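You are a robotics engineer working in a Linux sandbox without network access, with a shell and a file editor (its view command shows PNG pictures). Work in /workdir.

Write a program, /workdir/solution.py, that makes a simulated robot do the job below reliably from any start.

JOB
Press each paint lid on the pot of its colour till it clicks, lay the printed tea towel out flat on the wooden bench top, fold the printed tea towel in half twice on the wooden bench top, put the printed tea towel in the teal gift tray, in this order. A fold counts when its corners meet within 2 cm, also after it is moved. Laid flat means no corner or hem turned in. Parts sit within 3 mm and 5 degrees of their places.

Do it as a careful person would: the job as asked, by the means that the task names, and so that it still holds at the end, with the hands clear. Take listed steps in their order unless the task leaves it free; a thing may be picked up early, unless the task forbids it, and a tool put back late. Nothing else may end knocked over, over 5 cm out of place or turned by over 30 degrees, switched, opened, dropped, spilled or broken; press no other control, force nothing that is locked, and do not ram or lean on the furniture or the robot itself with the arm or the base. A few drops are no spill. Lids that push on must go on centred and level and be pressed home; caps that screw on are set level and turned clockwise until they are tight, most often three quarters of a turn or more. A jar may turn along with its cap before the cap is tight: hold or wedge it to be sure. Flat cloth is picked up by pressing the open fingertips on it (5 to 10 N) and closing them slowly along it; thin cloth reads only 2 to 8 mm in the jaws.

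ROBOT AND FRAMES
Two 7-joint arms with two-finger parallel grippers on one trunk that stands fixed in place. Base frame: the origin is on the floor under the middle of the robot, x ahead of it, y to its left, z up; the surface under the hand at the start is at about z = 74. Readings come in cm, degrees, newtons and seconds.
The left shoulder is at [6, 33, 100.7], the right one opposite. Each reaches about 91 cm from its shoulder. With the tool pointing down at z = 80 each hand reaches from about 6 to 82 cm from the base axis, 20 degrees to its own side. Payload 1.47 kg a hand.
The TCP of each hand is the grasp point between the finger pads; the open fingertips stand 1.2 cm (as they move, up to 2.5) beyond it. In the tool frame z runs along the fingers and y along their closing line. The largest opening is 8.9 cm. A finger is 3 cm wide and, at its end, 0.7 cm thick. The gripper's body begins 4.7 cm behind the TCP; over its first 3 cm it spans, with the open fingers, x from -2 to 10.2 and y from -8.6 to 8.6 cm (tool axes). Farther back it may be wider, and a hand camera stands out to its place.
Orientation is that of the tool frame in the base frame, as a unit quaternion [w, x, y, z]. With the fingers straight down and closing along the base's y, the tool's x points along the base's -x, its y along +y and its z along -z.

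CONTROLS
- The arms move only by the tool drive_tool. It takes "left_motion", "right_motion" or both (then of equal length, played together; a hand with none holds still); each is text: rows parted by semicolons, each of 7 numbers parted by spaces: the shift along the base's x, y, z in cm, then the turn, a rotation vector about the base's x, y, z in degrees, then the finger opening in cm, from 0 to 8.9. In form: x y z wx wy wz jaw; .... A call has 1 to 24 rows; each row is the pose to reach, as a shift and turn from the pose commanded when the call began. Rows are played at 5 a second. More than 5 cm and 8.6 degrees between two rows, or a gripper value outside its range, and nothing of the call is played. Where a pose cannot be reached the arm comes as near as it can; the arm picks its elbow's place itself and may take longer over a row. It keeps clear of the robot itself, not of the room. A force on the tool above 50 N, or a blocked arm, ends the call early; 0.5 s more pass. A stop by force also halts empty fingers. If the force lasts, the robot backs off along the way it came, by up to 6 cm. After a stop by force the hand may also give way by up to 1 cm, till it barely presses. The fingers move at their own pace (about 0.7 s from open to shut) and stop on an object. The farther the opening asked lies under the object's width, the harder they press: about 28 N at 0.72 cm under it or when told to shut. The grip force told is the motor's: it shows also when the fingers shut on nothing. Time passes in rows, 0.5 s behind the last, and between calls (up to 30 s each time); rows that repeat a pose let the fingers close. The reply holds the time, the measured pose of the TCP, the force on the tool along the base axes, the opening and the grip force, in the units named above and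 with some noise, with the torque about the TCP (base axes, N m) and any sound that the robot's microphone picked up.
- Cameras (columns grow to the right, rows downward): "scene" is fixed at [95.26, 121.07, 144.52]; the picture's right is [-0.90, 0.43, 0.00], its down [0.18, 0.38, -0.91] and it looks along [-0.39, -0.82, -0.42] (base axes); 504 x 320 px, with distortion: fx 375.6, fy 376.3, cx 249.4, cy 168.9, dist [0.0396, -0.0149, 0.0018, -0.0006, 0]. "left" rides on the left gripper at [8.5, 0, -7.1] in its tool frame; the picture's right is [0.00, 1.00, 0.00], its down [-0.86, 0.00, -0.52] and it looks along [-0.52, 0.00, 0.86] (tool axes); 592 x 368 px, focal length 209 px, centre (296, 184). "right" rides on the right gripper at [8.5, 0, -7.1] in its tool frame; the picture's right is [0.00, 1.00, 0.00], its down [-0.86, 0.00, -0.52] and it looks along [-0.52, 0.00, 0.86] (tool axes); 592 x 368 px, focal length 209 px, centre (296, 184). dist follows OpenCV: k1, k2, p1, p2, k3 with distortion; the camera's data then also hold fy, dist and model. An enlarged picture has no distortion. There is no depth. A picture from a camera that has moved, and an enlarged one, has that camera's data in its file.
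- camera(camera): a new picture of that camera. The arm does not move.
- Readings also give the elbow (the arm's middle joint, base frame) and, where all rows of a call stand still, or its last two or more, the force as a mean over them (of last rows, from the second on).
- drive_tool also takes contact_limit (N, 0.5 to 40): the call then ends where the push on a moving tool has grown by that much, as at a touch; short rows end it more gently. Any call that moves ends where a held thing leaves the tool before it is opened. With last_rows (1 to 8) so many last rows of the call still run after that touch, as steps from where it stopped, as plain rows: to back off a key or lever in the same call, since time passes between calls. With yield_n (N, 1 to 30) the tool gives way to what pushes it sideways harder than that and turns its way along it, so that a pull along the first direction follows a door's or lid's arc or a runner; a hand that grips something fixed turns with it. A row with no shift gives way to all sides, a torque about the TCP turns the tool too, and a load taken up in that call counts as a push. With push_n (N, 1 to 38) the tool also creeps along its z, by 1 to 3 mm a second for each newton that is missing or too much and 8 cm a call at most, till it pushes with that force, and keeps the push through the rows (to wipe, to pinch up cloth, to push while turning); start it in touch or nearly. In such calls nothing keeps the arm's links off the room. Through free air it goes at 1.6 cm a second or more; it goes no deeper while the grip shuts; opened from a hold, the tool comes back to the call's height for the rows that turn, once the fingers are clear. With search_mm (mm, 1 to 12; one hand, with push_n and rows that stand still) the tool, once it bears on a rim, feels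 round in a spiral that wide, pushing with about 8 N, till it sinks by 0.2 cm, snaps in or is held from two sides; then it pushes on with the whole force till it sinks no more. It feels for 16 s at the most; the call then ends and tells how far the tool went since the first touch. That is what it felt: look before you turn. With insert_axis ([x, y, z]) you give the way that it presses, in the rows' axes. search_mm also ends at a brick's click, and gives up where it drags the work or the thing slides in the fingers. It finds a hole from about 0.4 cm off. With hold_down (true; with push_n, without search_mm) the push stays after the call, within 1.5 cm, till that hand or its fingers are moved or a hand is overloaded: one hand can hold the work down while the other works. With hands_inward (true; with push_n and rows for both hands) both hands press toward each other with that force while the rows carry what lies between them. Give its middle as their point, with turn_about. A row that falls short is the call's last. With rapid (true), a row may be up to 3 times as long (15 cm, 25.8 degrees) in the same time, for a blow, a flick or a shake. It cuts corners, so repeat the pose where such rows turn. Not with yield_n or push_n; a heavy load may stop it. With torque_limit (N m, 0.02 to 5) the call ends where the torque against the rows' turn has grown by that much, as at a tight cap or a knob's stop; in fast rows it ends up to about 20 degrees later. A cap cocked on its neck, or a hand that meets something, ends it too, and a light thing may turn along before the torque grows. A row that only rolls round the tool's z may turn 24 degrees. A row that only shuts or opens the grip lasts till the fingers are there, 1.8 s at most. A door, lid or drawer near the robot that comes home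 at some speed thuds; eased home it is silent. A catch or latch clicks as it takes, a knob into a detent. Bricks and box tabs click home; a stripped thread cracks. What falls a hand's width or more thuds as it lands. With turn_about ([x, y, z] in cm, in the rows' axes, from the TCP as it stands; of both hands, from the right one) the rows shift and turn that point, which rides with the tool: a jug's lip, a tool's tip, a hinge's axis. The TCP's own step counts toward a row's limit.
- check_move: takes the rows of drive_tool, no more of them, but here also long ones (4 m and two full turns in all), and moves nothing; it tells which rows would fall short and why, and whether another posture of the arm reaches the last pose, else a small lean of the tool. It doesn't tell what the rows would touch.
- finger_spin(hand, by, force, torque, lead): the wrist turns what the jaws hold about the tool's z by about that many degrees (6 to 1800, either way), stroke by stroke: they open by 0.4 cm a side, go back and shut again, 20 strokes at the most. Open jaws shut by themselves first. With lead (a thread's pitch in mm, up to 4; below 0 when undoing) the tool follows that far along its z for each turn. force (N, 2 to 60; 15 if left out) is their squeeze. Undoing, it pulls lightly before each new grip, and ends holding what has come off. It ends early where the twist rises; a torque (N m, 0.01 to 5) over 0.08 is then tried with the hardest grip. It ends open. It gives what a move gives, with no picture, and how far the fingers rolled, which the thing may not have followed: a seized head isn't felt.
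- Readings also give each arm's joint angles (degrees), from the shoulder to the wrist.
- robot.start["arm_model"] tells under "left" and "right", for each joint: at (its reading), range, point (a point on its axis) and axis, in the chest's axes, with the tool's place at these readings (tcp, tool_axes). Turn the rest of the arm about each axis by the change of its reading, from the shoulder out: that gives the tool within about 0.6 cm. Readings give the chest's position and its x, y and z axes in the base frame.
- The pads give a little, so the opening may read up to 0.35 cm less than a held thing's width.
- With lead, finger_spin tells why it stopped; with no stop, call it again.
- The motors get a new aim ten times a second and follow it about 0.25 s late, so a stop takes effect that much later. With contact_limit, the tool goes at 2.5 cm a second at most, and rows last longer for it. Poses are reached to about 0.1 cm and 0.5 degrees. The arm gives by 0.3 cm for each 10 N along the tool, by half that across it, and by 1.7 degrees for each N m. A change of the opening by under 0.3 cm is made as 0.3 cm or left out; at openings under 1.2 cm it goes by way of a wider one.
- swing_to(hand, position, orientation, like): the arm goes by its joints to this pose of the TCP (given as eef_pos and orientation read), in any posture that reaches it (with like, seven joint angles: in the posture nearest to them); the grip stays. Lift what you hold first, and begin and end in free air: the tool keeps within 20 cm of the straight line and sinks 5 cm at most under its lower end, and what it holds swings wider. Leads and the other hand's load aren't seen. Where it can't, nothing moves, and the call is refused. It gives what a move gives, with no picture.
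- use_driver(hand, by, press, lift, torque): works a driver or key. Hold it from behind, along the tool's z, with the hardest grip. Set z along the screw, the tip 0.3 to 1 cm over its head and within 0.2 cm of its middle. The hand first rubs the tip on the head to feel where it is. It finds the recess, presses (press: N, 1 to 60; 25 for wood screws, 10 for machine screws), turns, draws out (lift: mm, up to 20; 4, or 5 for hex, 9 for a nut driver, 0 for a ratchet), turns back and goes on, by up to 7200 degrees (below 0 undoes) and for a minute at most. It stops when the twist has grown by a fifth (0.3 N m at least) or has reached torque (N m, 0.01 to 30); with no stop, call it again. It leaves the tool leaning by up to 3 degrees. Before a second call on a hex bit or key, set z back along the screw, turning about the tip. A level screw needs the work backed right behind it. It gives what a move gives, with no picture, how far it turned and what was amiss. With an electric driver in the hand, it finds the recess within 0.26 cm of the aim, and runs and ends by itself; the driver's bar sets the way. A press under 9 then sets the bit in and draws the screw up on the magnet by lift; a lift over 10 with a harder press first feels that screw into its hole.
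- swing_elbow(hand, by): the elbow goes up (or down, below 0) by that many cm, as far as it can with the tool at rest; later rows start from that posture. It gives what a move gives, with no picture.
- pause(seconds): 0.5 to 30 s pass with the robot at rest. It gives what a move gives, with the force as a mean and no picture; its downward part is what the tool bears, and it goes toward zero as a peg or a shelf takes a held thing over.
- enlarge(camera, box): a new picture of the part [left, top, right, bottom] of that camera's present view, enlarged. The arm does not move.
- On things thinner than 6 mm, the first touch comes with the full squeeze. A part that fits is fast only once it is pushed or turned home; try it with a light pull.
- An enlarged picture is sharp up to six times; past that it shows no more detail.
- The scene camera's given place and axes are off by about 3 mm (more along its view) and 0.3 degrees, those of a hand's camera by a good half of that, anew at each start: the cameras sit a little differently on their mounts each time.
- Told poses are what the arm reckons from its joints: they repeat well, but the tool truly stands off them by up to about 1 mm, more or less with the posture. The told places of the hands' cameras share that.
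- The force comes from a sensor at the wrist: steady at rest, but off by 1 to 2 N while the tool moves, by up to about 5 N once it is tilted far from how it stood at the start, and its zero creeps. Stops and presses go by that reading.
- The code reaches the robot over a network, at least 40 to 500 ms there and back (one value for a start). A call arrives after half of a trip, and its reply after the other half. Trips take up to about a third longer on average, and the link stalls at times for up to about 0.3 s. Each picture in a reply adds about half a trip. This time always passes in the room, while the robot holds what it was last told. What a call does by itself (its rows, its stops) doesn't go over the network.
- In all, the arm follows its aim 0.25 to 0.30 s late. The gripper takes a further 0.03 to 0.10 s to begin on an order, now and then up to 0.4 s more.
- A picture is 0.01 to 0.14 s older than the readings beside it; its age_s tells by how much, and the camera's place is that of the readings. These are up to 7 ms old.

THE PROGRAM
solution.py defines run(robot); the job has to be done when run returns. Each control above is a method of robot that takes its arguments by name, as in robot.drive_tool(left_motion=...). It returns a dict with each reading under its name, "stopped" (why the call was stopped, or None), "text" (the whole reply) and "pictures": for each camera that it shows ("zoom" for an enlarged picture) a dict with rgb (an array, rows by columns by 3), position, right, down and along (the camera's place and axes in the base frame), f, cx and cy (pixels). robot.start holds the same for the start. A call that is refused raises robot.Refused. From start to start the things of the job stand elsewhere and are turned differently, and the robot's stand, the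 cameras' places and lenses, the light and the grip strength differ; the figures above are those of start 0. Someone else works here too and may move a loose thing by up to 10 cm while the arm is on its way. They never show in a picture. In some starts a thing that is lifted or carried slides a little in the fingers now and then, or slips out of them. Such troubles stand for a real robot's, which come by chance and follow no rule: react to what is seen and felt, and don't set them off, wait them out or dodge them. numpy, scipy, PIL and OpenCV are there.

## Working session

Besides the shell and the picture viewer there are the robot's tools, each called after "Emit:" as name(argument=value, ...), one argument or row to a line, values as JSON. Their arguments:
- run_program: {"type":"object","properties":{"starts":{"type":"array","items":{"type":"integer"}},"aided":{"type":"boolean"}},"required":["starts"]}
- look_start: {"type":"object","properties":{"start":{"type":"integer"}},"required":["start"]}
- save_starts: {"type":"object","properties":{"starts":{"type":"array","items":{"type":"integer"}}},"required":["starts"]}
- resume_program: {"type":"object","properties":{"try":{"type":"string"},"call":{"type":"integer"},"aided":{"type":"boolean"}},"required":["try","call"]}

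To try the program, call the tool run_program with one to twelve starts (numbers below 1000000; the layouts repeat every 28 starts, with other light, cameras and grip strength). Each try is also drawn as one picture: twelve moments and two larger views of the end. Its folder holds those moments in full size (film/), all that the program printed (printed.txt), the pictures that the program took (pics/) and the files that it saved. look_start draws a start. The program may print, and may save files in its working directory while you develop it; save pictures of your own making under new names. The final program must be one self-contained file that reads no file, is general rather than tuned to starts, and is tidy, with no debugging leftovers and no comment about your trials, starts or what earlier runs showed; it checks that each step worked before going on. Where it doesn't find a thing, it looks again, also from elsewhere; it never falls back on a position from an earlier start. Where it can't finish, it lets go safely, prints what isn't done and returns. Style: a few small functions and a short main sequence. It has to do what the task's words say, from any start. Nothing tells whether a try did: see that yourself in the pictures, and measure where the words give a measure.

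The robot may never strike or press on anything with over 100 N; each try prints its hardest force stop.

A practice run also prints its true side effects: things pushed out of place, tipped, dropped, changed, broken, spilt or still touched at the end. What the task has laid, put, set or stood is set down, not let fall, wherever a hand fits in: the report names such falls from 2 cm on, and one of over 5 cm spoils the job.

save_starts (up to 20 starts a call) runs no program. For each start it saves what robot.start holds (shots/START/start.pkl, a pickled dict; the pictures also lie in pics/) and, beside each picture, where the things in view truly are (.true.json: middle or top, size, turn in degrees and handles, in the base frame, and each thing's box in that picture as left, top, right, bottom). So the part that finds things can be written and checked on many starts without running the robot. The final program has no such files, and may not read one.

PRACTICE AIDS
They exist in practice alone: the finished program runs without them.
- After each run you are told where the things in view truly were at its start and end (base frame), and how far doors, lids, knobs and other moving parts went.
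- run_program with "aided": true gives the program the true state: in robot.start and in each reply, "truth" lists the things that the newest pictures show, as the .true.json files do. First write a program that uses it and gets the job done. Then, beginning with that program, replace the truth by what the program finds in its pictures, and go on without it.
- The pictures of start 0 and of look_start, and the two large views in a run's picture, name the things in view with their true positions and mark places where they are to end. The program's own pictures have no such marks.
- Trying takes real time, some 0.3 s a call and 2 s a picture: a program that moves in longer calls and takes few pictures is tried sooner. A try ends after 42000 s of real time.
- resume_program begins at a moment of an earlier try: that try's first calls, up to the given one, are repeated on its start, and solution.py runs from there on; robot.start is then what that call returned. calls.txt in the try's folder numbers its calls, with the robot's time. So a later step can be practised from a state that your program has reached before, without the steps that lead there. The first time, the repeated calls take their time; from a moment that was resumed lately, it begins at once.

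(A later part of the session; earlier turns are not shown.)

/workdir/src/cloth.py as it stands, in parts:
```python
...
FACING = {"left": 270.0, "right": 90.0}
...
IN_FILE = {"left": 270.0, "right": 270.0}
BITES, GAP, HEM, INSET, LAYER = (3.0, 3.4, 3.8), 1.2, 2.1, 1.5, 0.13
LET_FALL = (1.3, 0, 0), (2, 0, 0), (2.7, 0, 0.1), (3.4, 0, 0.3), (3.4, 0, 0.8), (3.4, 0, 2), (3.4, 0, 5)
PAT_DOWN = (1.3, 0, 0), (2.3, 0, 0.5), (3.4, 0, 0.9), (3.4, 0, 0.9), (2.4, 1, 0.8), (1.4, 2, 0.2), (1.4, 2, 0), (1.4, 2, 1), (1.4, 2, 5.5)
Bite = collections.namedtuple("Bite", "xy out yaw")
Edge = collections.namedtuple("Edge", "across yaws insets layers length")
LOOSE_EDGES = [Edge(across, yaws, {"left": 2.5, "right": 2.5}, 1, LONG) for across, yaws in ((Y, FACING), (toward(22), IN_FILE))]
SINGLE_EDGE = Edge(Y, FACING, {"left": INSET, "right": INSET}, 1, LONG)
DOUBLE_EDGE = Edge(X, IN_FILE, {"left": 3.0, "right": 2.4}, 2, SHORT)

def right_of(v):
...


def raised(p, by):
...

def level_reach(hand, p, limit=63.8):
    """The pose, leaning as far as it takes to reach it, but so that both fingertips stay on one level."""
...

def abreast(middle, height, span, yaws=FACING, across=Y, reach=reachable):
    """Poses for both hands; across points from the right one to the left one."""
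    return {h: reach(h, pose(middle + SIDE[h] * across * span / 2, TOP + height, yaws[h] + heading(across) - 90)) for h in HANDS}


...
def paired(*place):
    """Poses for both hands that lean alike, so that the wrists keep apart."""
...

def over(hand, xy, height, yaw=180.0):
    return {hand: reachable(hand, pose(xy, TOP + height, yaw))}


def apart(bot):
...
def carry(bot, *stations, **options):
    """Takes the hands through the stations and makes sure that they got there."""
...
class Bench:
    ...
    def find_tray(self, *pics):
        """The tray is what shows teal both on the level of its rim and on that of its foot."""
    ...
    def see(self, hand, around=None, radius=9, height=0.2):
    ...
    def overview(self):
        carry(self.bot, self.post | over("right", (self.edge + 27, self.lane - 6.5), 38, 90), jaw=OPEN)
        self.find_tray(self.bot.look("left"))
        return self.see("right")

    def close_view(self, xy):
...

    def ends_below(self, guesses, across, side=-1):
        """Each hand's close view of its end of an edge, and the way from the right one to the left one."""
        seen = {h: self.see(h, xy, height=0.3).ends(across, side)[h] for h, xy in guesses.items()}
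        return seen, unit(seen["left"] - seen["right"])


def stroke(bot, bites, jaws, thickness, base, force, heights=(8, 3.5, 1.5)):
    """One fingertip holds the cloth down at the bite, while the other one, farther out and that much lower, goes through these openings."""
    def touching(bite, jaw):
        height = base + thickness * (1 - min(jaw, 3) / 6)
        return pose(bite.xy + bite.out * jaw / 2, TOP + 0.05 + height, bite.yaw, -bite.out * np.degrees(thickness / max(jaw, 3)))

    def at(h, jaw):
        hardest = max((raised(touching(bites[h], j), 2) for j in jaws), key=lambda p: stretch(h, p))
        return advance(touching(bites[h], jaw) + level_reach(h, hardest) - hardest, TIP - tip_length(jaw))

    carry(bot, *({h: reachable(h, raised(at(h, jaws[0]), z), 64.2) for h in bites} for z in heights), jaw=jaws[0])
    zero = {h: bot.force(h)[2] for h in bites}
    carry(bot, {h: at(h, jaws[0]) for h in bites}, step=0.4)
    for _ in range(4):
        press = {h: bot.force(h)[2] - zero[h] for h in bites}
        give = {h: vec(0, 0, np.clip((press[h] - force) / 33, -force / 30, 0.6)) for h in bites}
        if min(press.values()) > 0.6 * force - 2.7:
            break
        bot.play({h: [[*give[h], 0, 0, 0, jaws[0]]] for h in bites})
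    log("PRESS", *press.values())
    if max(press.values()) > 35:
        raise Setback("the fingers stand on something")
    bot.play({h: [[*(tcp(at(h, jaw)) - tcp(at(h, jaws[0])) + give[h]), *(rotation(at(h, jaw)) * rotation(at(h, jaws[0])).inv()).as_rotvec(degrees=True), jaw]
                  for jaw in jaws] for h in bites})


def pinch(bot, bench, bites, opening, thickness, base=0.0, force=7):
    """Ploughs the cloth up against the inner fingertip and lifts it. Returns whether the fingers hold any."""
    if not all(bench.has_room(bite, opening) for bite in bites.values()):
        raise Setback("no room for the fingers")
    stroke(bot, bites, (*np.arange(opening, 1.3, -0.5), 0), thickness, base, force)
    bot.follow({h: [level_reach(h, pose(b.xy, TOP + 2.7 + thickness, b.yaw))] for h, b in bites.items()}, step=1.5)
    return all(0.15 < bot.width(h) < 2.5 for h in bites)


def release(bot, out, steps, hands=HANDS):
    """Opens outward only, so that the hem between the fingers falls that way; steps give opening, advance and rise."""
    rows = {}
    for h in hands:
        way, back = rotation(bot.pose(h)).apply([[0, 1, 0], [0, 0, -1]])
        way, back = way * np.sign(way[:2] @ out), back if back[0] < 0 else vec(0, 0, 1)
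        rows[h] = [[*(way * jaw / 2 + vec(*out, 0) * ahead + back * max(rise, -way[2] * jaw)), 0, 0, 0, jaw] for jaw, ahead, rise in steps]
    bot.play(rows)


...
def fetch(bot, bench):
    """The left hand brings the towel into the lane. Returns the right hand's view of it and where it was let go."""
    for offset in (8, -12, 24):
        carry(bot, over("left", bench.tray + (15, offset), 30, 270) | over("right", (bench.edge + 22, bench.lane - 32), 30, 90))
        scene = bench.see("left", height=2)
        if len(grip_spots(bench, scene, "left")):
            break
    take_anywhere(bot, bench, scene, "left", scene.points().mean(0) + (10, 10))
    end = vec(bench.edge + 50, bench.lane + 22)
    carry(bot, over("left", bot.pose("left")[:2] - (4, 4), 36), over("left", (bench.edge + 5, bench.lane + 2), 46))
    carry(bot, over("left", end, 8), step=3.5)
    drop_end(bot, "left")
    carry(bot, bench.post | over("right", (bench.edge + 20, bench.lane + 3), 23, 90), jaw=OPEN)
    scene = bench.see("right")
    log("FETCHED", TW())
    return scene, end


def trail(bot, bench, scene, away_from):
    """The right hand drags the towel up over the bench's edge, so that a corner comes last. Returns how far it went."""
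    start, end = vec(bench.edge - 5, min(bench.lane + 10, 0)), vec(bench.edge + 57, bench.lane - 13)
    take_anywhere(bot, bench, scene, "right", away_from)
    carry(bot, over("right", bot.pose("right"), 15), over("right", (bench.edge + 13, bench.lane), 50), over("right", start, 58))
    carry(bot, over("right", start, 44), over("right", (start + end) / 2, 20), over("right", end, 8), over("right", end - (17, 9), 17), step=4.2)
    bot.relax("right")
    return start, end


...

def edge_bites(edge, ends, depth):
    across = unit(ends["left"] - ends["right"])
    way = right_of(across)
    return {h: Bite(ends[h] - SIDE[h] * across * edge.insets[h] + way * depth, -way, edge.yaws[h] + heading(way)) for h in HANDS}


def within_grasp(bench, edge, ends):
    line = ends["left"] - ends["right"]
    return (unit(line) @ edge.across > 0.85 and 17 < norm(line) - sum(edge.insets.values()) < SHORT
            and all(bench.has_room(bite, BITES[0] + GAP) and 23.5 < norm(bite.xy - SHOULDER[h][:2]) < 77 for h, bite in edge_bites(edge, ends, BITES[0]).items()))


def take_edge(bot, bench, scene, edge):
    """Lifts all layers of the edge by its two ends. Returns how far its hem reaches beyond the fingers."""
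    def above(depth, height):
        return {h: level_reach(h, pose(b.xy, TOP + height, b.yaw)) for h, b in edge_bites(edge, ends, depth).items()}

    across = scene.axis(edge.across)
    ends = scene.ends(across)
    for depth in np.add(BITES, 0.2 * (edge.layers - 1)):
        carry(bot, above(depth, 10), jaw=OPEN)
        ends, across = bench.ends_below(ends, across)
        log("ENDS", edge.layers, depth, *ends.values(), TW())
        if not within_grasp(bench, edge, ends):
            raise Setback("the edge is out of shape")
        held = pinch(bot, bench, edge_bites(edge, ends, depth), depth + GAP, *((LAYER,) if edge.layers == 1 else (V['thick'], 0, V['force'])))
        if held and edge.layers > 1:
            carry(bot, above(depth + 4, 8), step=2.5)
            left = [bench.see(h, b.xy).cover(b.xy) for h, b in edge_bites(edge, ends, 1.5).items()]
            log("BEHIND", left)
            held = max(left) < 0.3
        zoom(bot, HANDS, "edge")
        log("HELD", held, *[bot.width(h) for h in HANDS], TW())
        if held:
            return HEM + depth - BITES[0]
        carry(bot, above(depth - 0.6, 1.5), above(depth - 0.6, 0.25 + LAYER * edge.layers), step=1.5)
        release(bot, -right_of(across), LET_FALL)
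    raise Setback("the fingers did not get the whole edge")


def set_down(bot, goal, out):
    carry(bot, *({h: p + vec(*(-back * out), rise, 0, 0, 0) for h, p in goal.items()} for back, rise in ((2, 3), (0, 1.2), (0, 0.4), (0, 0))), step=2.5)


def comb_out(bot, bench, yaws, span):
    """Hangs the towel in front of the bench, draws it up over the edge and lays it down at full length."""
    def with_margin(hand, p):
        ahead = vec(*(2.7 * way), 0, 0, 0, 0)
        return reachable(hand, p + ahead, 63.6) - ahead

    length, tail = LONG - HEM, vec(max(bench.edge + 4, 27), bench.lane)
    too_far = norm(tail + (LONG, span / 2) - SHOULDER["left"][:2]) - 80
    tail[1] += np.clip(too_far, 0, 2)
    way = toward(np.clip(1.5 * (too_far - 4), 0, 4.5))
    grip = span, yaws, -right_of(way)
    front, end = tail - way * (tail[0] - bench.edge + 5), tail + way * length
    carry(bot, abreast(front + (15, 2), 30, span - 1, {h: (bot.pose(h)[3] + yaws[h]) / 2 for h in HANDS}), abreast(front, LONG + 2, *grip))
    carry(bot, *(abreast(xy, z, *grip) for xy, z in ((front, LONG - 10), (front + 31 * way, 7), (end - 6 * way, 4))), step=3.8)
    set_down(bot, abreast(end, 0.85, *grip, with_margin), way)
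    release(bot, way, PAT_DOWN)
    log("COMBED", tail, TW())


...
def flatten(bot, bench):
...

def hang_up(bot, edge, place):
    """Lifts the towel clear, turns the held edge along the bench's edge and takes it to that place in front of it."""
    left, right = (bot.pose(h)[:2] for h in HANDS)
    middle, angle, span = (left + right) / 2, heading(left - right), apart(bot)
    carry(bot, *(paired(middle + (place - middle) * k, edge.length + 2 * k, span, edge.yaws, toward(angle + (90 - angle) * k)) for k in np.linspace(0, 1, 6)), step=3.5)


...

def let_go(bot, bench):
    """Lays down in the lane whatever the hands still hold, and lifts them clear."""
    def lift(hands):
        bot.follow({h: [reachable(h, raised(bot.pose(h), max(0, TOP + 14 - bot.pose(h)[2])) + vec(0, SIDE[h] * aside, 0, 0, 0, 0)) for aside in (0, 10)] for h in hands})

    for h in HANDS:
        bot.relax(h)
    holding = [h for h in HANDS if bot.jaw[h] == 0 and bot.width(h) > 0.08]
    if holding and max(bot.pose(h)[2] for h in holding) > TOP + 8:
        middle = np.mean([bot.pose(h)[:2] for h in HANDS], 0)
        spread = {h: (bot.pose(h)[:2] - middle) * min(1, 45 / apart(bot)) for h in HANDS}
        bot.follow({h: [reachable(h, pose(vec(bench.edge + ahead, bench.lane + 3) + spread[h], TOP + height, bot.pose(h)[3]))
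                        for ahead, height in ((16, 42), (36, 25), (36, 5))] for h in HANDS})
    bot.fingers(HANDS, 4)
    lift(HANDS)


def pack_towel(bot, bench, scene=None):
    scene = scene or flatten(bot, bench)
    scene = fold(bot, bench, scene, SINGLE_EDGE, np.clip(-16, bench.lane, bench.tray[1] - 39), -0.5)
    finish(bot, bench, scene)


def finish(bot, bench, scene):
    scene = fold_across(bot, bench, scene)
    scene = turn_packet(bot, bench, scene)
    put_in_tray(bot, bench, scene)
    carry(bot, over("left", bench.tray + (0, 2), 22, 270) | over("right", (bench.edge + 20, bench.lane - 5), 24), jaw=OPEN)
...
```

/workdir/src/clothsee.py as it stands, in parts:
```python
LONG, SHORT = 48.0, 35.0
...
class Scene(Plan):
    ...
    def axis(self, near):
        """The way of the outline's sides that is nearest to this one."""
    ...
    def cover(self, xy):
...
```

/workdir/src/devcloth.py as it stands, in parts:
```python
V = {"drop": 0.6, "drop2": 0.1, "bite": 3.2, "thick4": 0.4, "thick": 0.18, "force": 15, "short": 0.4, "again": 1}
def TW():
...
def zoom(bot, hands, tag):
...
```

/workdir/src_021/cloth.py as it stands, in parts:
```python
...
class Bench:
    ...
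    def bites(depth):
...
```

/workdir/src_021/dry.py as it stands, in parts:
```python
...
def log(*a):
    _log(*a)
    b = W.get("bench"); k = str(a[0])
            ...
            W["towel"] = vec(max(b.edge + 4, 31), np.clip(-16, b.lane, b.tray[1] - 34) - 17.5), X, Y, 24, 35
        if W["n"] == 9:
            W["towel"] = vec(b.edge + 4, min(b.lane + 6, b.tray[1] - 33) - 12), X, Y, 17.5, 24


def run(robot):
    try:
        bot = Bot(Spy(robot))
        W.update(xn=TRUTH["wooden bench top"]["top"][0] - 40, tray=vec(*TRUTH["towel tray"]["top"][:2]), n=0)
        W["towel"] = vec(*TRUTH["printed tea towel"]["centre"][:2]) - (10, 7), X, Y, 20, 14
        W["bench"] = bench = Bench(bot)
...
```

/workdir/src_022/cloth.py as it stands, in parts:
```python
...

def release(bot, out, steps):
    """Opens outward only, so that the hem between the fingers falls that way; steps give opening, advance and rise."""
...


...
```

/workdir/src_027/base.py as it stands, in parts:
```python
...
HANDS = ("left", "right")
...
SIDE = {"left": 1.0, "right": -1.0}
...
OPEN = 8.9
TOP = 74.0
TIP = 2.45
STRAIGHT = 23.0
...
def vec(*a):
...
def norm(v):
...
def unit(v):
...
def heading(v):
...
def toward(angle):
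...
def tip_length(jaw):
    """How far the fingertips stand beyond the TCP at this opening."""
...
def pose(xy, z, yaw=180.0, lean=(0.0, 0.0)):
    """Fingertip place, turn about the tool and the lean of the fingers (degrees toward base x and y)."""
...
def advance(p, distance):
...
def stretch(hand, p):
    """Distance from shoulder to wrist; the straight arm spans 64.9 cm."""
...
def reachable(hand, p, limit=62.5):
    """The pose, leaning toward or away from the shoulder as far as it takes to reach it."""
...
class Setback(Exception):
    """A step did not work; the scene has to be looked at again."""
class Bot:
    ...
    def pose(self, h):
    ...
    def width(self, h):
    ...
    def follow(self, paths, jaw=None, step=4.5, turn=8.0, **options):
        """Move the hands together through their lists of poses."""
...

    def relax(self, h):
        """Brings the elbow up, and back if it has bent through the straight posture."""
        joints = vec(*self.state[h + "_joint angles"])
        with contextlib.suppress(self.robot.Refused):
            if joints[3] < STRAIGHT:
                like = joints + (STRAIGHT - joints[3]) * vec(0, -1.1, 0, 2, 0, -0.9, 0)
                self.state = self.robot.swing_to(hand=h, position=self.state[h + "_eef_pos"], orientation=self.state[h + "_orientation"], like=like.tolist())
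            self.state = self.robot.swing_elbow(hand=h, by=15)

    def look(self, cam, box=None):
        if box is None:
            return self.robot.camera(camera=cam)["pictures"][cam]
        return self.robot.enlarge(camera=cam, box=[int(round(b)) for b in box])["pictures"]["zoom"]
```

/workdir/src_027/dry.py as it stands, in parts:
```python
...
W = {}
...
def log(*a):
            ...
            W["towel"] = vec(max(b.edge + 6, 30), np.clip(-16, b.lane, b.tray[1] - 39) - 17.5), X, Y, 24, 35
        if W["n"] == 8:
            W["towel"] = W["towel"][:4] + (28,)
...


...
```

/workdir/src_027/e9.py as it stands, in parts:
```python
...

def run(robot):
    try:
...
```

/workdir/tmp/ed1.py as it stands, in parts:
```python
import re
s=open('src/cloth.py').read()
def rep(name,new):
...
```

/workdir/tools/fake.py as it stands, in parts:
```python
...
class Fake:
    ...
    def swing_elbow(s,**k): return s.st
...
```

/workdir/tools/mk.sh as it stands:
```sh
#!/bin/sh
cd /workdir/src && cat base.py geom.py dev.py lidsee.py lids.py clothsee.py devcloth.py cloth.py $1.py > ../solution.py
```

```bash
cd /workdir && cp -r src src_028 && python - <<'EOF'
import re
p='src/base.py'; s=open(p).read()
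old=s[s.index("    def relax("):s.index("    def look(")]
new='''    def relax(self, h):
        """Brings the elbow up; in free air also back, if it has bent through the straight posture or wound round the shoulder."""
        joints = vec(*self.state[h + "_joint angles"])
        like = joints + max(0, STRAIGHT - joints[3]) * vec(0, -1.1, 0, 2, 0, -0.9, 0)
        if abs(joints[2]) > 100:
            like[:3] = joints[0] + joints[2], like[1] * np.cos(np.radians(joints[2])), 0
        with contextlib.suppress(self.robot.Refused):
            if any(like != joints) and self.pose(h)[2] > TOP + 7:
                log("RELAX", h, joints)
                self.state = self.robot.swing_to(hand=h, position=self.state[h + "_eef_pos"], orientation=self.state[h + "_orientation"], like=like.tolist())
            self.state = self.robot.swing_elbow(hand=h, by=15)

'''
s=s.replace(old,new); open(p,'w').write(s)

p='src/cloth.py'; s=open(p).read()
s=s.replace('Edge = collections.namedtuple("Edge", "across yaws insets layers length")','Edge = collections.namedtuple("Edge", "across yaws insets layers side")')
s=s.replace('{"left": 2.5, "right": 2.5}, 1, LONG)','{"left": 2.5, "right": 2.5}, 1, -1)').replace('"right": INSET}, 1, LONG)','"right": INSET}, 1, -1)')
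s=s.replace('DOUBLE_EDGE = Edge(X, IN_FILE, {"left": 3.0, "right": 2.4}, 2, SHORT)','DOUBLE_EDGE = Edge(X, IN_FILE, {"left": 3.0, "right": 2.4}, 2, -1)\nFOURFOLD_EDGE = Edge(X, IN_FILE, {"left": 3.0, "right": 2.6}, 4, 1)')
s=s.replace('''        self.find_tray(self.bot.look("left"))
        return self.see("right")
''','''        self.bot.relax("right")
        self.find_tray(self.bot.look("left"))
        return self.see("right")
''')
s=s.replace('''    scene = bench.see("right")
    log("FETCHED"''','''    bot.relax("right")
    scene = bench.see("right")
    log("FETCHED"''')
s=s.replace('''    def ends_below(self, guesses, across, side=-1):''','''    def ends_below(self, guesses, across, side, radius=9):''').replace("self.see(h, xy, height=0.3).ends(across, side)","self.see(h, xy, radius, 0.4).ends(across, side)")
old=s[s.index("def edge_bites("):s.index("def within_grasp(")]
new='''def edge_bites(edge, ends, depth):
    across = unit(ends["left"] - ends["right"])
    out = edge.side * right_of(across)
    return {h: Bite(ends[h] - SIDE[h] * across * edge.insets[h] - out * depth, out, edge.yaws[h] + heading(across) - 90) for h in HANDS}


'''
s=s.replace(old,new)
old=s[s.index("def take_edge("):s.index("def set_down(")]
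new='''def take_edge(bot, bench, scene, edge):
    """Lifts all layers of the edge by its two ends. Returns how far from it the fingers hold them."""
    def above(depth, height):
        return {h: level_reach(h, pose(b.xy, TOP + height, b.yaw)) for h, b in edge_bites(edge, ends, depth).items()}

    across = scene.axis(edge.across)
    ends = scene.ends(across, edge.side)
    thickness, force = {1: (LAYER, 7), 2: (0.18, 15), 4: (V["thick4"], 24)}[edge.layers]
    for depth in np.add(BITES, 0.2 * np.log2(edge.layers)):
        carry(bot, above(depth, 10), jaw=OPEN)
        ends, across = bench.ends_below(ends, across, edge.side)
        log("ENDS", edge.layers, depth, *ends.values(), TW())
        if not within_grasp(bench, edge, ends):
            raise Setback("the edge is out of shape")
        held = pinch(bot, bench, edge_bites(edge, ends, depth), depth + GAP, thickness, 0, force)
        if held and edge.layers > 1:
            carry(bot, above(depth + 4, 8), step=2.5)
            left = [bench.see(h, b.xy).cover(b.xy) for h, b in edge_bites(edge, ends, 1.5).items()]
            log("BEHIND", left)
            held = max(left) < 0.3
        zoom(bot, HANDS, "edge")
        log("HELD", held, *[bot.width(h) for h in HANDS], bot.pose("right")[:2], TW())
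        if held:
            return depth
        carry(bot, above(depth - 0.6, 1.5), above(depth - 0.6, 0.25 + thickness), step=1.5)
        release(bot, edge.side * right_of(across), LET_FALL)
    raise Setback("the fingers did not get the whole edge")


'''
s=s.replace(old,new)
old=s[s.index("def hang_up("):s.index("def let_go(")]
new='''def hang_up(bot, edge, place, height):
    """Lifts the towel clear, turns the held edge along the bench's edge and takes it to that place."""
    left, right = (bot.pose(h)[:2] for h in HANDS)
    middle, angle, span = (left + right) / 2, heading(left - right), apart(bot)
    carry(bot, *(paired(middle + (place - middle) * k, height + 2 * k, span, edge.yaws, toward(angle + (90 - angle) * k)) for k in np.linspace(0, 1, 6)), step=3.5)


def lay_edge(bot, edge, middle, across, side, level, drop):
    """Lets the held edge go that high above the level it is to lie on, and strokes its hem flat with one finger while the other holds it."""
    out = side * right_of(across)
    goal = abreast(middle, level + drop, apart(bot), edge.yaws, across, level_reach)
    set_down(bot, goal, out)
    zoom(bot, ["right"], "down")
    log("DOWN", *[bot.pose(h)[:2] for h in HANDS], TW())
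    release(bot, out, LET_FALL)
    zoom(bot, ["right"], "loose")
    log("LOOSE", TW())
    stroke(bot, {h: Bite(p[:2] - 2.8 * out, out, p[3]) for h, p in goal.items()}, np.arange(1.3, 6, 0.5), -0.12, level + 0.12, 7, (4, 1.5))
    carry(bot, *({h: level_reach(h, raised(p, rise)) for h, p in goal.items()} for rise in (3, 9)))
    bot.look("left"); bot.look("right")
    log("LAID", TW())


def lower_ends(bot, bench, edge, guesses, across, side):
    """The place between the hands that has them over the ends of the lower half, and the way of its edge."""
    ends, across = bench.ends_below(guesses, across, side, 7.5)
    surplus = norm(ends["left"] - ends["right"]) - apart(bot) - sum(edge.insets.values())
    log("TAILS", *ends.values(), surplus, TW())
    if abs(surplus) > 3:
        raise Setback("the lower half is out of shape")
    return ends["right"] + across * (edge.insets["right"] + apart(bot) / 2 + surplus / 2 * (edge.layers == 1)), across


def fold_along(bot, bench, scene):
    """Draws the towel over the bench's edge by its near hem, then brings that back onto the trailing one."""
    edge, tail = SINGLE_EDGE, vec(max(bench.edge + 6, 30), np.clip(-16, bench.lane, bench.tray[1] - 39))
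    depth = take_edge(bot, bench, scene, edge)
    span, front = apart(bot), vec(bench.edge - 5, tail[1])
    hang_up(bot, edge, front, LONG)
    arc = (front, LONG - 10), (tail + X * 35.9, 21), (tail + X * 22, 19.5), (tail + X * 15, 13)
    carry(bot, *(abreast(xy, height, span, edge.yaws) for xy, height in arc), step=2.8)
    tail, across = lower_ends(bot, bench, edge, {h: tail + SIDE[h] * Y * SHORT / 2 for h in HANDS}, Y, -1)
    middle = tail + right_of(across) * (depth - V["short1"]) + across * V["aside"]
    carry(bot, abreast(middle + right_of(across) * 6, 7, span, edge.yaws, across), step=2.8)
    lay_edge(bot, edge, middle, across, -1, 0.19, 0.9)
    return bench.close_view(tail + X * LONG / 4)


def fold_across(bot, bench, scene):
    """Draws the towel toward the tray if its right side is out of reach, and turns its left half over onto the right one."""
    edge, lower = DOUBLE_EDGE, scene.ends(scene.axis(X), 1)
    depth = take_edge(bot, bench, scene, edge)
    span, shift = apart(bot), Y * max(-2, min(-15, bench.tray[1] - 35) - lower["left"][1])
    across = unit(lower["left"] - lower["right"])
    tail = lower["right"] + across * (edge.insets["right"] + span / 2)
    arc = (shift, 25.5, 13), (shift.clip(0), 16, 12), (shift.clip(0), 11, 9)
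    carry(bot, *(paired(tail + by - right_of(across) * back, height, span, edge.yaws, across) for by, back, height in arc), step=2.5)
    tail, across = lower_ends(bot, bench, edge, {h: xy + shift.clip(0) for h, xy in lower.items()}, across, 1)
    lay_edge(bot, edge, tail - right_of(across) * (depth - V["short2"]), across, 1, 0.38, 0.5)
    return bench.close_view(tail + Y * SHORT / 4)


def put_in_tray(bot, bench, scene):
    """Lifts the folded towel by its open side, so that the corners are held together, and lays it in with its fold first."""
    edge = FOURFOLD_EDGE
    depth = take_edge(bot, bench, scene, edge)
    span = apart(bot)
    hang_up(bot, edge, bench.tray - 9 * X, 20)
    bot.look("scene"); bot.look("left"); bot.look("right"); log("HUNG", TW())
    across, out = bench.tray_way, right_of(bench.tray_way)
    carry(bot, *(paired(bench.tray + out * ahead, height, span, edge.yaws, across) for ahead, height in ((-9, 15.5), (-7, 12.5), (-1, 8))), step=2)
    lay_edge(bot, edge, bench.tray + out * (8.7 - depth), across, 1, 0.78, 0.8)


'''
s=s.replace(old,new)
old=s[s.index("def pack_towel("):]
new='''def pack_towel(bot, bench, scene=None):
    scene = scene or flatten(bot, bench)
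    finish(bot, bench, fold_along(bot, bench, scene))


def finish(bot, bench, scene):
    put_in_tray(bot, bench, fold_across(bot, bench, scene))
    carry(bot, over("left", bench.tray + (0, 2), 22, 270) | over("right", (bench.edge + 20, bench.lane - 5), 24), jaw=OPEN)
    bot.look("left"); log("END", TW())
'''
s=s.replace(old,new)
s=s.replace('def release(bot, out, steps, hands=HANDS):','def release(bot, out, steps):').replace('''    rows = {}
    for h in hands:''','''    rows = {}
    for h in HANDS:''')
open(p,'w').write(s)
p='src/devcloth.py'; s=open(p).read()
s=re.sub(r'V = \{.*\}','V = {"thick4": 0.42, "short1": 0.6, "short2": 0.1, "aside": -0.3}',s,count=1)
open(p,'w').write(s)
p='src/e9.py'; s=open(p).read()
s=re.sub(r'STARTS = .*','STARTS = [169, 172, 175, 181, 188, 192, 193, 195, 200, 197, 221, 216]',s,count=1)
s=re.sub(r'    V.update\(.*','    V.update(thick4=[0.40, 0.47][k % 2])',s,count=1)
open(p,'w').write(s)
p='src/dry.py'; s=open(p).read()
old=s[s.index('        if W["n"] == 8:'):s.index("def run(robot)")]
new='''        if W["n"] == 9:
            W["towel"] = W["towel"][:4] + (28,)
        if W["n"] == 11:
            W["towel"] = W["towel"][0] + (0, 8), X, Y, 24, 10
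    if k == "HELD" and W["n"] == 9:
        W["towel"] = vec(W["towel"][0][0], max(W["towel"][0][1], min(-15, b.tray[1] - 35))), X, Y, 24, 17.5


'''
s=s.replace(old,new); open(p,'w').write(s)
EOF
tools/mk.sh dry; for k in 1 7 13 18 23 25 2 10; do (python tmp/t7.py $k | grep -E "WARN|DONE|Error|Setback|File" | sed "s/^/$k /") & done; wait
```

```text
18 STRETCHWARN left 64.44 [ 58.3 -20.9  82.5 180.   12.    0. ]
18 DONE
7 STRETCHWARN left 65.09 [ 54.  -22.5  82.4 180.    4.    0. ]
7 DONE
23 STRETCHWARN right 64.81 [ 53.   26.5  83.2 270.    0.   12. ]
23 DONE
2 DONE
13 DONE
1 DONE
25 STRETCHWARN right 64.71 [ 51.9  27.3  83.2 270.    0.   12. ]
25 DONE
10 STRETCHWARN right 65.15 [ 41.5  29.7  83.1 270.   -0.   -0. ]
10 DONE
```

```bash
cd /workdir && python - <<'EOF'
p='src/cloth.py'; s=open(p).read()
s=s.replace("(3.4, 0, 0.8), (3.4, 0, 2), (3.4, 0, 5)\nPAT","(3.4, 0, 0.8), (3.4, 0, 2), (3.4, 0, 3.2)\nPAT")
s=s.replace("goal = abreast(middle, level + drop, apart(bot), edge.yaws, across, level_reach)","goal = paired(middle, level + drop, apart(bot), edge.yaws, across)")
open(p,'w').write(s)
EOF
tools/mk.sh dry; for k in 1 7 13 18 23 25 2 10; do (python tmp/t7.py $k | grep -E "WARN|DONE|Error|Setback|File" | sed "s/^/$k /") & done; wait; python tmp/t7.py 18 | grep -vE "elbows" | tail -42 | cut -c1-200
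```

```text
25 DONE
13 DONE
2 DONE
10 DONE
23 DONE
7 DONE
18 DONE
1 DONE
#146 [13] t=295.6  l n=1 [59.29, -17.05, 76.35, 180.0, 10.0, -2.29] F[0.0, 0.0, 0.0] w0.40 j7=61 | r n=1 [40.8, -17.05, 76.15, 180.0, -0.0, -2.29] F[0.0, 0.0, 0.0] w0.40 j7=-62 |   
PRESS 0.0 0.0
#147 [13] t=298.4  l n=10 [59.36, -19.31, 75.81, 180.0, 10.0, -1.19] F[0.0, 0.0, 0.0] w0.40 j7=61 | r n=10 [40.8, -19.31, 75.6, 180.0, -0.0, -1.19] F[0.0, 0.0, 0.0] w0.40 j7=-62 |   
#148 [13] t=300.0  l n=4 [59.3, -19.2, 86.46, 180.0, 11.14, -7.0] F[0.0, 0.0, 0.0] w0.40 j7=61 | r n=4 [40.8, -19.2, 86.38, 180.0, 7.14, -7.0] F[0.0, 0.0, 0.0] w0.40 j7=-62 |   
LAID TW (79.5 23.2 0.1) (72.5 25.7 0.1) (74.6 20.3 0.8) (77.9 23.3 1.2) xy 7.4 xyz 7.4 open 0.21 top 6.3
#149 [14] t=303.4  l n=13 [48.0, 25.0, 118.5, 180.0, -0.0, 0.0] F[0.0, 0.0, 0.0] w0.40 j7=61 | r n=13 [50.05, -13.55, 98.5, 180.0, 0.0, 0.0] F[0.0, 0.0, 0.0] w0.40 j7=-62 |   
TRAYSEEN [46.3, 12.7] [29.8, 22.2] 90.0 [46.3, 12.8, 74.4] -94.0
FOLDED [17.4, 23.8] 421.92 TW (79.5 23.2 0.1) (72.5 25.7 0.1) (74.6 20.3 0.8) (77.9 23.3 1.2) xy 7.4 xyz 7.4 open 0.21 top 6.3
#150 [14] t=306.8  l n=13 [59.2, -18.9, 86.78, 180.0, 14.0, 0.0] F[0.0, 0.0, 0.0] w0.40 j7=61 | r n=13 [41.0, -18.9, 86.5, 180.0, 0.0, 0.0] F[0.0, 0.0, 0.0] w0.40 j7=-62 |   
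ENDS 4 3.4 [62.3, -22.3] [38.4, -22.3] TW (79.5 23.2 0.1) (72.5 25.7 0.1) (74.6 20.3 0.8) (77.9 23.3 1.2) xy 7.4 xyz 7.4 open 0.21 top 6.3
#151 [14] t=308.6  l n=5 [59.35, -21.19, 78.62, 180.0, 24.0, 5.23] F[0.0, 0.0, 0.0] w0.40 j7=61 | r n=5 [41.0, -21.19, 78.13, 180.0, 0.0, 5.23] F[0.0, 0.0, 0.0] w0.40 j7=-62 |   
#152 [14] t=310.2  l n=4 [59.35, -21.19, 77.12, 180.0, 24.0, 5.23] F[0.0, 0.0, 0.0] w0.40 j7=61 | r n=4 [41.0, -21.19, 76.63, 180.0, 0.0, 5.23] F[0.0, 0.0, 0.0] w0.40 j7=-62 |   
#153 [14] t=311.2  l n=1 [59.35, -21.19, 76.39, 180.0, 24.0, 5.23] F[0.0, 0.0, 0.0] w0.40 j7=61 | r n=1 [41.0, -21.19, 75.9, 180.0, 0.0, 5.23] F[0.0, 0.0, 0.0] w0.40 j7=-62 |   
#154 [14] t=312.2  l n=1 [59.35, -21.19, 75.67, 180.0, 24.0, 5.23] F[0.0, 0.0, 0.0] w0.40 j7=61 | r n=1 [41.0, -21.19, 75.18, 180.0, 0.0, 5.23] F[0.0, 0.0, 0.0] w0.40 j7=-62 |   
#155 [14] t=313.2  l n=1 [59.35, -21.19, 74.94, 180.0, 24.0, 5.23] F[0.0, 0.0, 0.0] w0.40 j7=61 | r n=1 [41.0, -21.19, 74.45, 180.0, 0.0, 5.23] F[0.0, 0.0, 0.0] w0.40 j7=-62 |   
#156 [14] t=314.2  l n=1 [59.35, -21.19, 74.21, 180.0, 24.0, 5.23] F[0.0, 0.0, 0.0] w0.40 j7=61 | r n=1 [41.0, -21.19, 73.72, 180.0, 0.0, 5.23] F[0.0, 0.0, 0.0] w0.40 j7=-62 |   
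PRESS 0.0 0.0
#157 [14] t=316.6  l n=8 [59.31, -18.9, 73.79, 180.0, 24.0, 8.02] F[0.0, 0.0, 0.0] w0.40 j7=62 | r n=8 [41.0, -18.9, 73.31, 180.0, 0.0, 8.02] F[0.0, 0.0, 0.0] w0.40 j7=-62 |   
#158 [15] t=318.4  l n=5 [59.3, -18.9, 79.82, 180.0, 10.0, 0.0] F[0.0, 0.0, 0.0] w0.40 j7=61 | r n=5 [41.0, -18.9, 79.62, 180.0, 0.0, 0.0] F[0.0, 0.0, 0.0] w0.40 j7=-62 |   
#159 [15] t=319.8  l n=3 [59.3, -14.9, 84.58, 180.0, 4.0, 0.0] F[0.0, 0.0, 0.0] w0.40 j7=61 | r n=3 [41.0, -14.9, 84.5, 180.0, 0.0, 0.0] F[0.0, 0.0, 0.0] w0.40 j7=-62 |   
BEHIND [np.float64(0.0), np.float64(0.0)]
HELD True 0.4 0.4 [41.0, -14.9] TW (79.5 23.2 0.1) (72.5 25.7 0.1) (74.6 20.3 0.8) (77.9 23.3 1.2) xy 7.4 xyz 7.4 open 0.21 top 6.3
#160 [15] t=324.4  l n=19 [37.3, 21.85, 98.5, 270.0, 0.0, 0.0] F[0.0, 0.0, 0.0] w0.40 j7=151 | r n=19 [37.3, 3.55, 98.5, 270.0, -0.0, 0.0] F[0.0, 0.0, 0.0] w0.40 j7=-152 |   
HUNG TW (79.5 23.2 0.1) (72.5 25.7 0.1) (74.6 20.3 0.8) (77.9 23.3 1.2) xy 7.4 xyz 7.4 open 0.21 top 6.3
#161 [15] t=327.2  l n=10 [45.3, 21.85, 84.5, 270.0, -0.0, 0.0] F[0.0, 0.0, 0.0] w0.40 j7=151 | r n=10 [45.3, 3.55, 84.5, 270.0, -0.0, 0.0] F[0.0, 0.0, 0.0] w0.40 j7=-152 |   
#162 [15] t=329.4  l n=7 [51.6, 21.85, 78.08, 270.0, -0.0, 0.0] F[0.0, 0.0, 0.0] w0.40 j7=151 | r n=7 [51.6, 3.55, 78.08, 270.0, -0.0, 0.0] F[0.0, 0.0, 0.0] w0.40 j7=-152 |   
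DOWN [51.6, 21.85] [51.6, 3.55] TW (79.5 23.2 0.1) (72.5 25.7 0.1) (74.6 20.3 0.8) (77.9 23.3 1.2) xy 7.4 xyz 7.4 open 0.21 top 6.3
#163 [15] t=331.6  l n=7 [53.3, 21.85, 81.28, 270.0, -0.0, 0.0] F[0.0, 0.0, 0.0] w0.40 j7=151 | r n=7 [53.3, 3.55, 81.28, 270.0, -0.0, 0.0] F[0.0, 0.0, 0.0] w0.40 j7=-152 |   
LOOSE TW (79.5 23.2 0.1) (72.5 25.7 0.1) (74.6 20.3 0.8) (77.9 23.3 1.2) xy 7.4 xyz 7.4 open 0.21 top 6.3
#164 [15] t=332.8  l n=2 [49.45, 21.85, 78.9, 270.0, 2.29, 0.0] F[0.0, 0.0, 0.0] w0.40 j7=151 | r n=2 [49.45, 3.55, 78.9, 270.0, 2.29, 0.0] F[0.0, 0.0, 0.0] w0.40 j7=-152 |   
#165 [15] t=334.4  l n=4 [49.45, 21.85, 77.4, 270.0, 2.29, 0.0] F[0.0, 0.0, 0.0] w0.40 j7=151 | r n=4 [49.45, 3.55, 77.4, 270.0, 2.29, 0.0] F[0.0, 0.0, 0.0] w0.40 j7=-152 |   
#166 [15] t=335.4  l n=1 [49.45, 21.85, 77.19, 270.0, 2.29, 0.0] F[0.0, 0.0, 0.0] w0.40 j7=151 | r n=1 [49.45, 3.55, 77.19, 270.0, 2.29, 0.0] F[0.0, 0.0, 0.0] w0.40 j7=-152 |   
#167 [15] t=336.4  l n=1 [49.45, 21.85, 76.98, 270.0, 2.29, 0.0] F[0.0, 0.0, 0.0] w0.40 j7=151 | r n=1 [49.45, 3.55, 76.98, 270.0, 2.29, 0.0] F[0.0, 0.0, 0.0] w0.40 j7=-152 |   
#168 [15] t=337.4  l n=1 [49.45, 21.85, 76.76, 270.0, 2.29, 0.0] F[0.0, 0.0, 0.0] w0.40 j7=151 | r n=1 [49.45, 3.55, 76.76, 270.0, 2.29, 0.0] F[0.0, 0.0, 0.0] w0.40 j7=-152 |   
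#169 [15] t=338.4  l n=1 [49.45, 21.85, 76.55, 270.0, 2.29, 0.0] F[0.0, 0.0, 0.0] w0.40 j7=151 | r n=1 [49.45, 3.55, 76.55, 270.0, 2.29, 0.0] F[0.0, 0.0, 0.0] w0.40 j7=-152 |   
PRESS 0.0 0.0
#170 [16] t=341.2  l n=10 [51.71, 21.85, 76.0, 270.0, 1.19, 0.0] F[0.0, 0.0, 0.0] w0.40 j7=151 | r n=10 [51.71, 3.55, 76.0, 270.0, 1.19, 0.0] F[0.0, 0.0, 0.0] w0.40 j7=-152 |   
#171 [16] t=342.8  l n=4 [51.6, 21.85, 87.08, 270.0, -0.0, 0.0] F[0.0, 0.0, 0.0] w0.40 j7=151 | r n=4 [51.6, 3.55, 87.08, 270.0, -0.0, 0.0] F[0.0, 0.0, 0.0] w0.40 j7=-152 |   
LAID TW (79.5 23.2 0.1) (72.5 25.7 0.1) (74.6 20.3 0.8) (77.9 23.3 1.2) xy 7.4 xyz 7.4 open 0.21 top 6.3
#172 [16] t=346.0  l n=12 [46.3, 14.7, 98.5, 270.0, -0.0, 0.0] F[0.0, 0.0, 0.0] w0.40 j7=151 | r n=12 [52.4, -31.3, 100.5, 180.0, 0.0, 0.0] F[0.0, 0.0, 0.0] w0.40 j7=-62 |   
END TW (79.5 23.2 0.1) (72.5 25.7 0.1) (74.6 20.3 0.8) (77.9 23.3 1.2) xy 7.4 xyz 7.4 open 0.21 top 6.3
DONE
```

```bash
cd /workdir && python - <<'EOF'
p='src/cloth.py'; s=open(p).read()
old=s[s.index("def abreast("):s.index("def over(")]
new='''def levelled(poses, limit=63.8):
    """The poses within reach; a right hand that stands before the left one leans along with it, so that the wrists keep apart."""
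    leaning = {h: level_reach(h, p, limit) for h, p in poses.items()}
    if len(poses) == 2 and poses["left"][0] > poses["right"][0] + 8:
        leaning["right"] = level_reach("right", poses["right"] + leaning["left"] - poses["left"], limit)
    return leaning


def pair(middle, height, span, yaws=FACING, across=Y):
    """Upright poses for both hands; across points from the right one to the left one."""
    return {h: pose(middle + SIDE[h] * across * span / 2, TOP + height, yaws[h] + heading(across) - 90) for h in HANDS}


def abreast(*place):
    return {h: reachable(h, p) for h, p in pair(*place).items()}


def paired(*place):
    return levelled(pair(*place), 62.5)


'''
s=s.replace(old,new)
old=s[s.index("    def at(h, jaw):"):s.index("    zero = {h: bot.force(h)[2] for h in bites}")]
new='''    def at(h, jaw):
        return advance(touching(bites[h], jaw) + levelled(hardest)[h] - hardest[h], TIP - tip_length(jaw))

    hardest = {h: max((raised(touching(bite, jaw), 2) for jaw in jaws), key=lambda p: stretch(h, p)) for h, bite in bites.items()}
    carry(bot, *({h: reachable(h, raised(at(h, jaws[0]), z), 64.2) for h in bites} for z in heights), jaw=jaws[0])
'''
s=s.replace(old,new)
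s=s.replace("bot.follow({h: [level_reach(h, pose(b.xy, TOP + 2.7 + thickness, b.yaw))] for h, b in bites.items()}, step=1.5)","bot.follow({h: [p] for h, p in above(bites, 2.7 + thickness).items()}, step=1.5)")
s=s.replace('''def stroke(''','''def above(bites, height):
    return levelled({h: pose(bite.xy, TOP + height, bite.yaw) for h, bite in bites.items()})


def stroke(''',1)
s=s.replace('''    def above(depth, height):
        return {h: level_reach(h, pose(b.xy, TOP + height, b.yaw)) for h, b in edge_bites(edge, ends, depth).items()}
''','''    def inward(depth, height):
        return above(edge_bites(edge, ends, depth), height)
''').replace("above(depth","inward(depth")
old=s[s.index("    def with_margin("):s.index("    length, tail = LONG - HEM")]
s=s.replace(old,"")
s=s.replace("set_down(bot, abreast(end, 0.85, *grip, with_margin), way)","set_down(bot, {h: p - vec(*(2.7 * way), 0, 0, 0, 0) for h, p in abreast(end + 2.7 * way, 0.85, *grip).items()}, way)")
s=s.replace("carry(bot, *({h: level_reach(h, raised(p, rise)) for h, p in goal.items()} for rise in (3, 9)))","carry(bot, *(levelled({h: raised(p, rise) for h, p in goal.items()}) for rise in (3, 9)))")
s=s.replace("vec(max(bench.edge + 6, 30), np.clip(-16","vec(max(bench.edge + 4, 30), np.clip(-16")
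open(p,'w').write(s)
EOF
tools/mk.sh dry; for k in 1 7 13 18 23 25 2 10; do (python tmp/t7.py $k | grep -E "WARN|DONE|Error|Setback|File" | sed "s/^/$k /") & done; wait
```

```text
25 DONE
10 DONE
1 DONE
7 DONE
13 DONE
2 DONE
18 DONE
23 DONE
```

```bash
cd /workdir; rm -rf src_029; cp -r src src_029; tools/mk.sh e9 && python -c "import ast;ast.parse(open('solution.py').read())"
```

```text
(no output)
```

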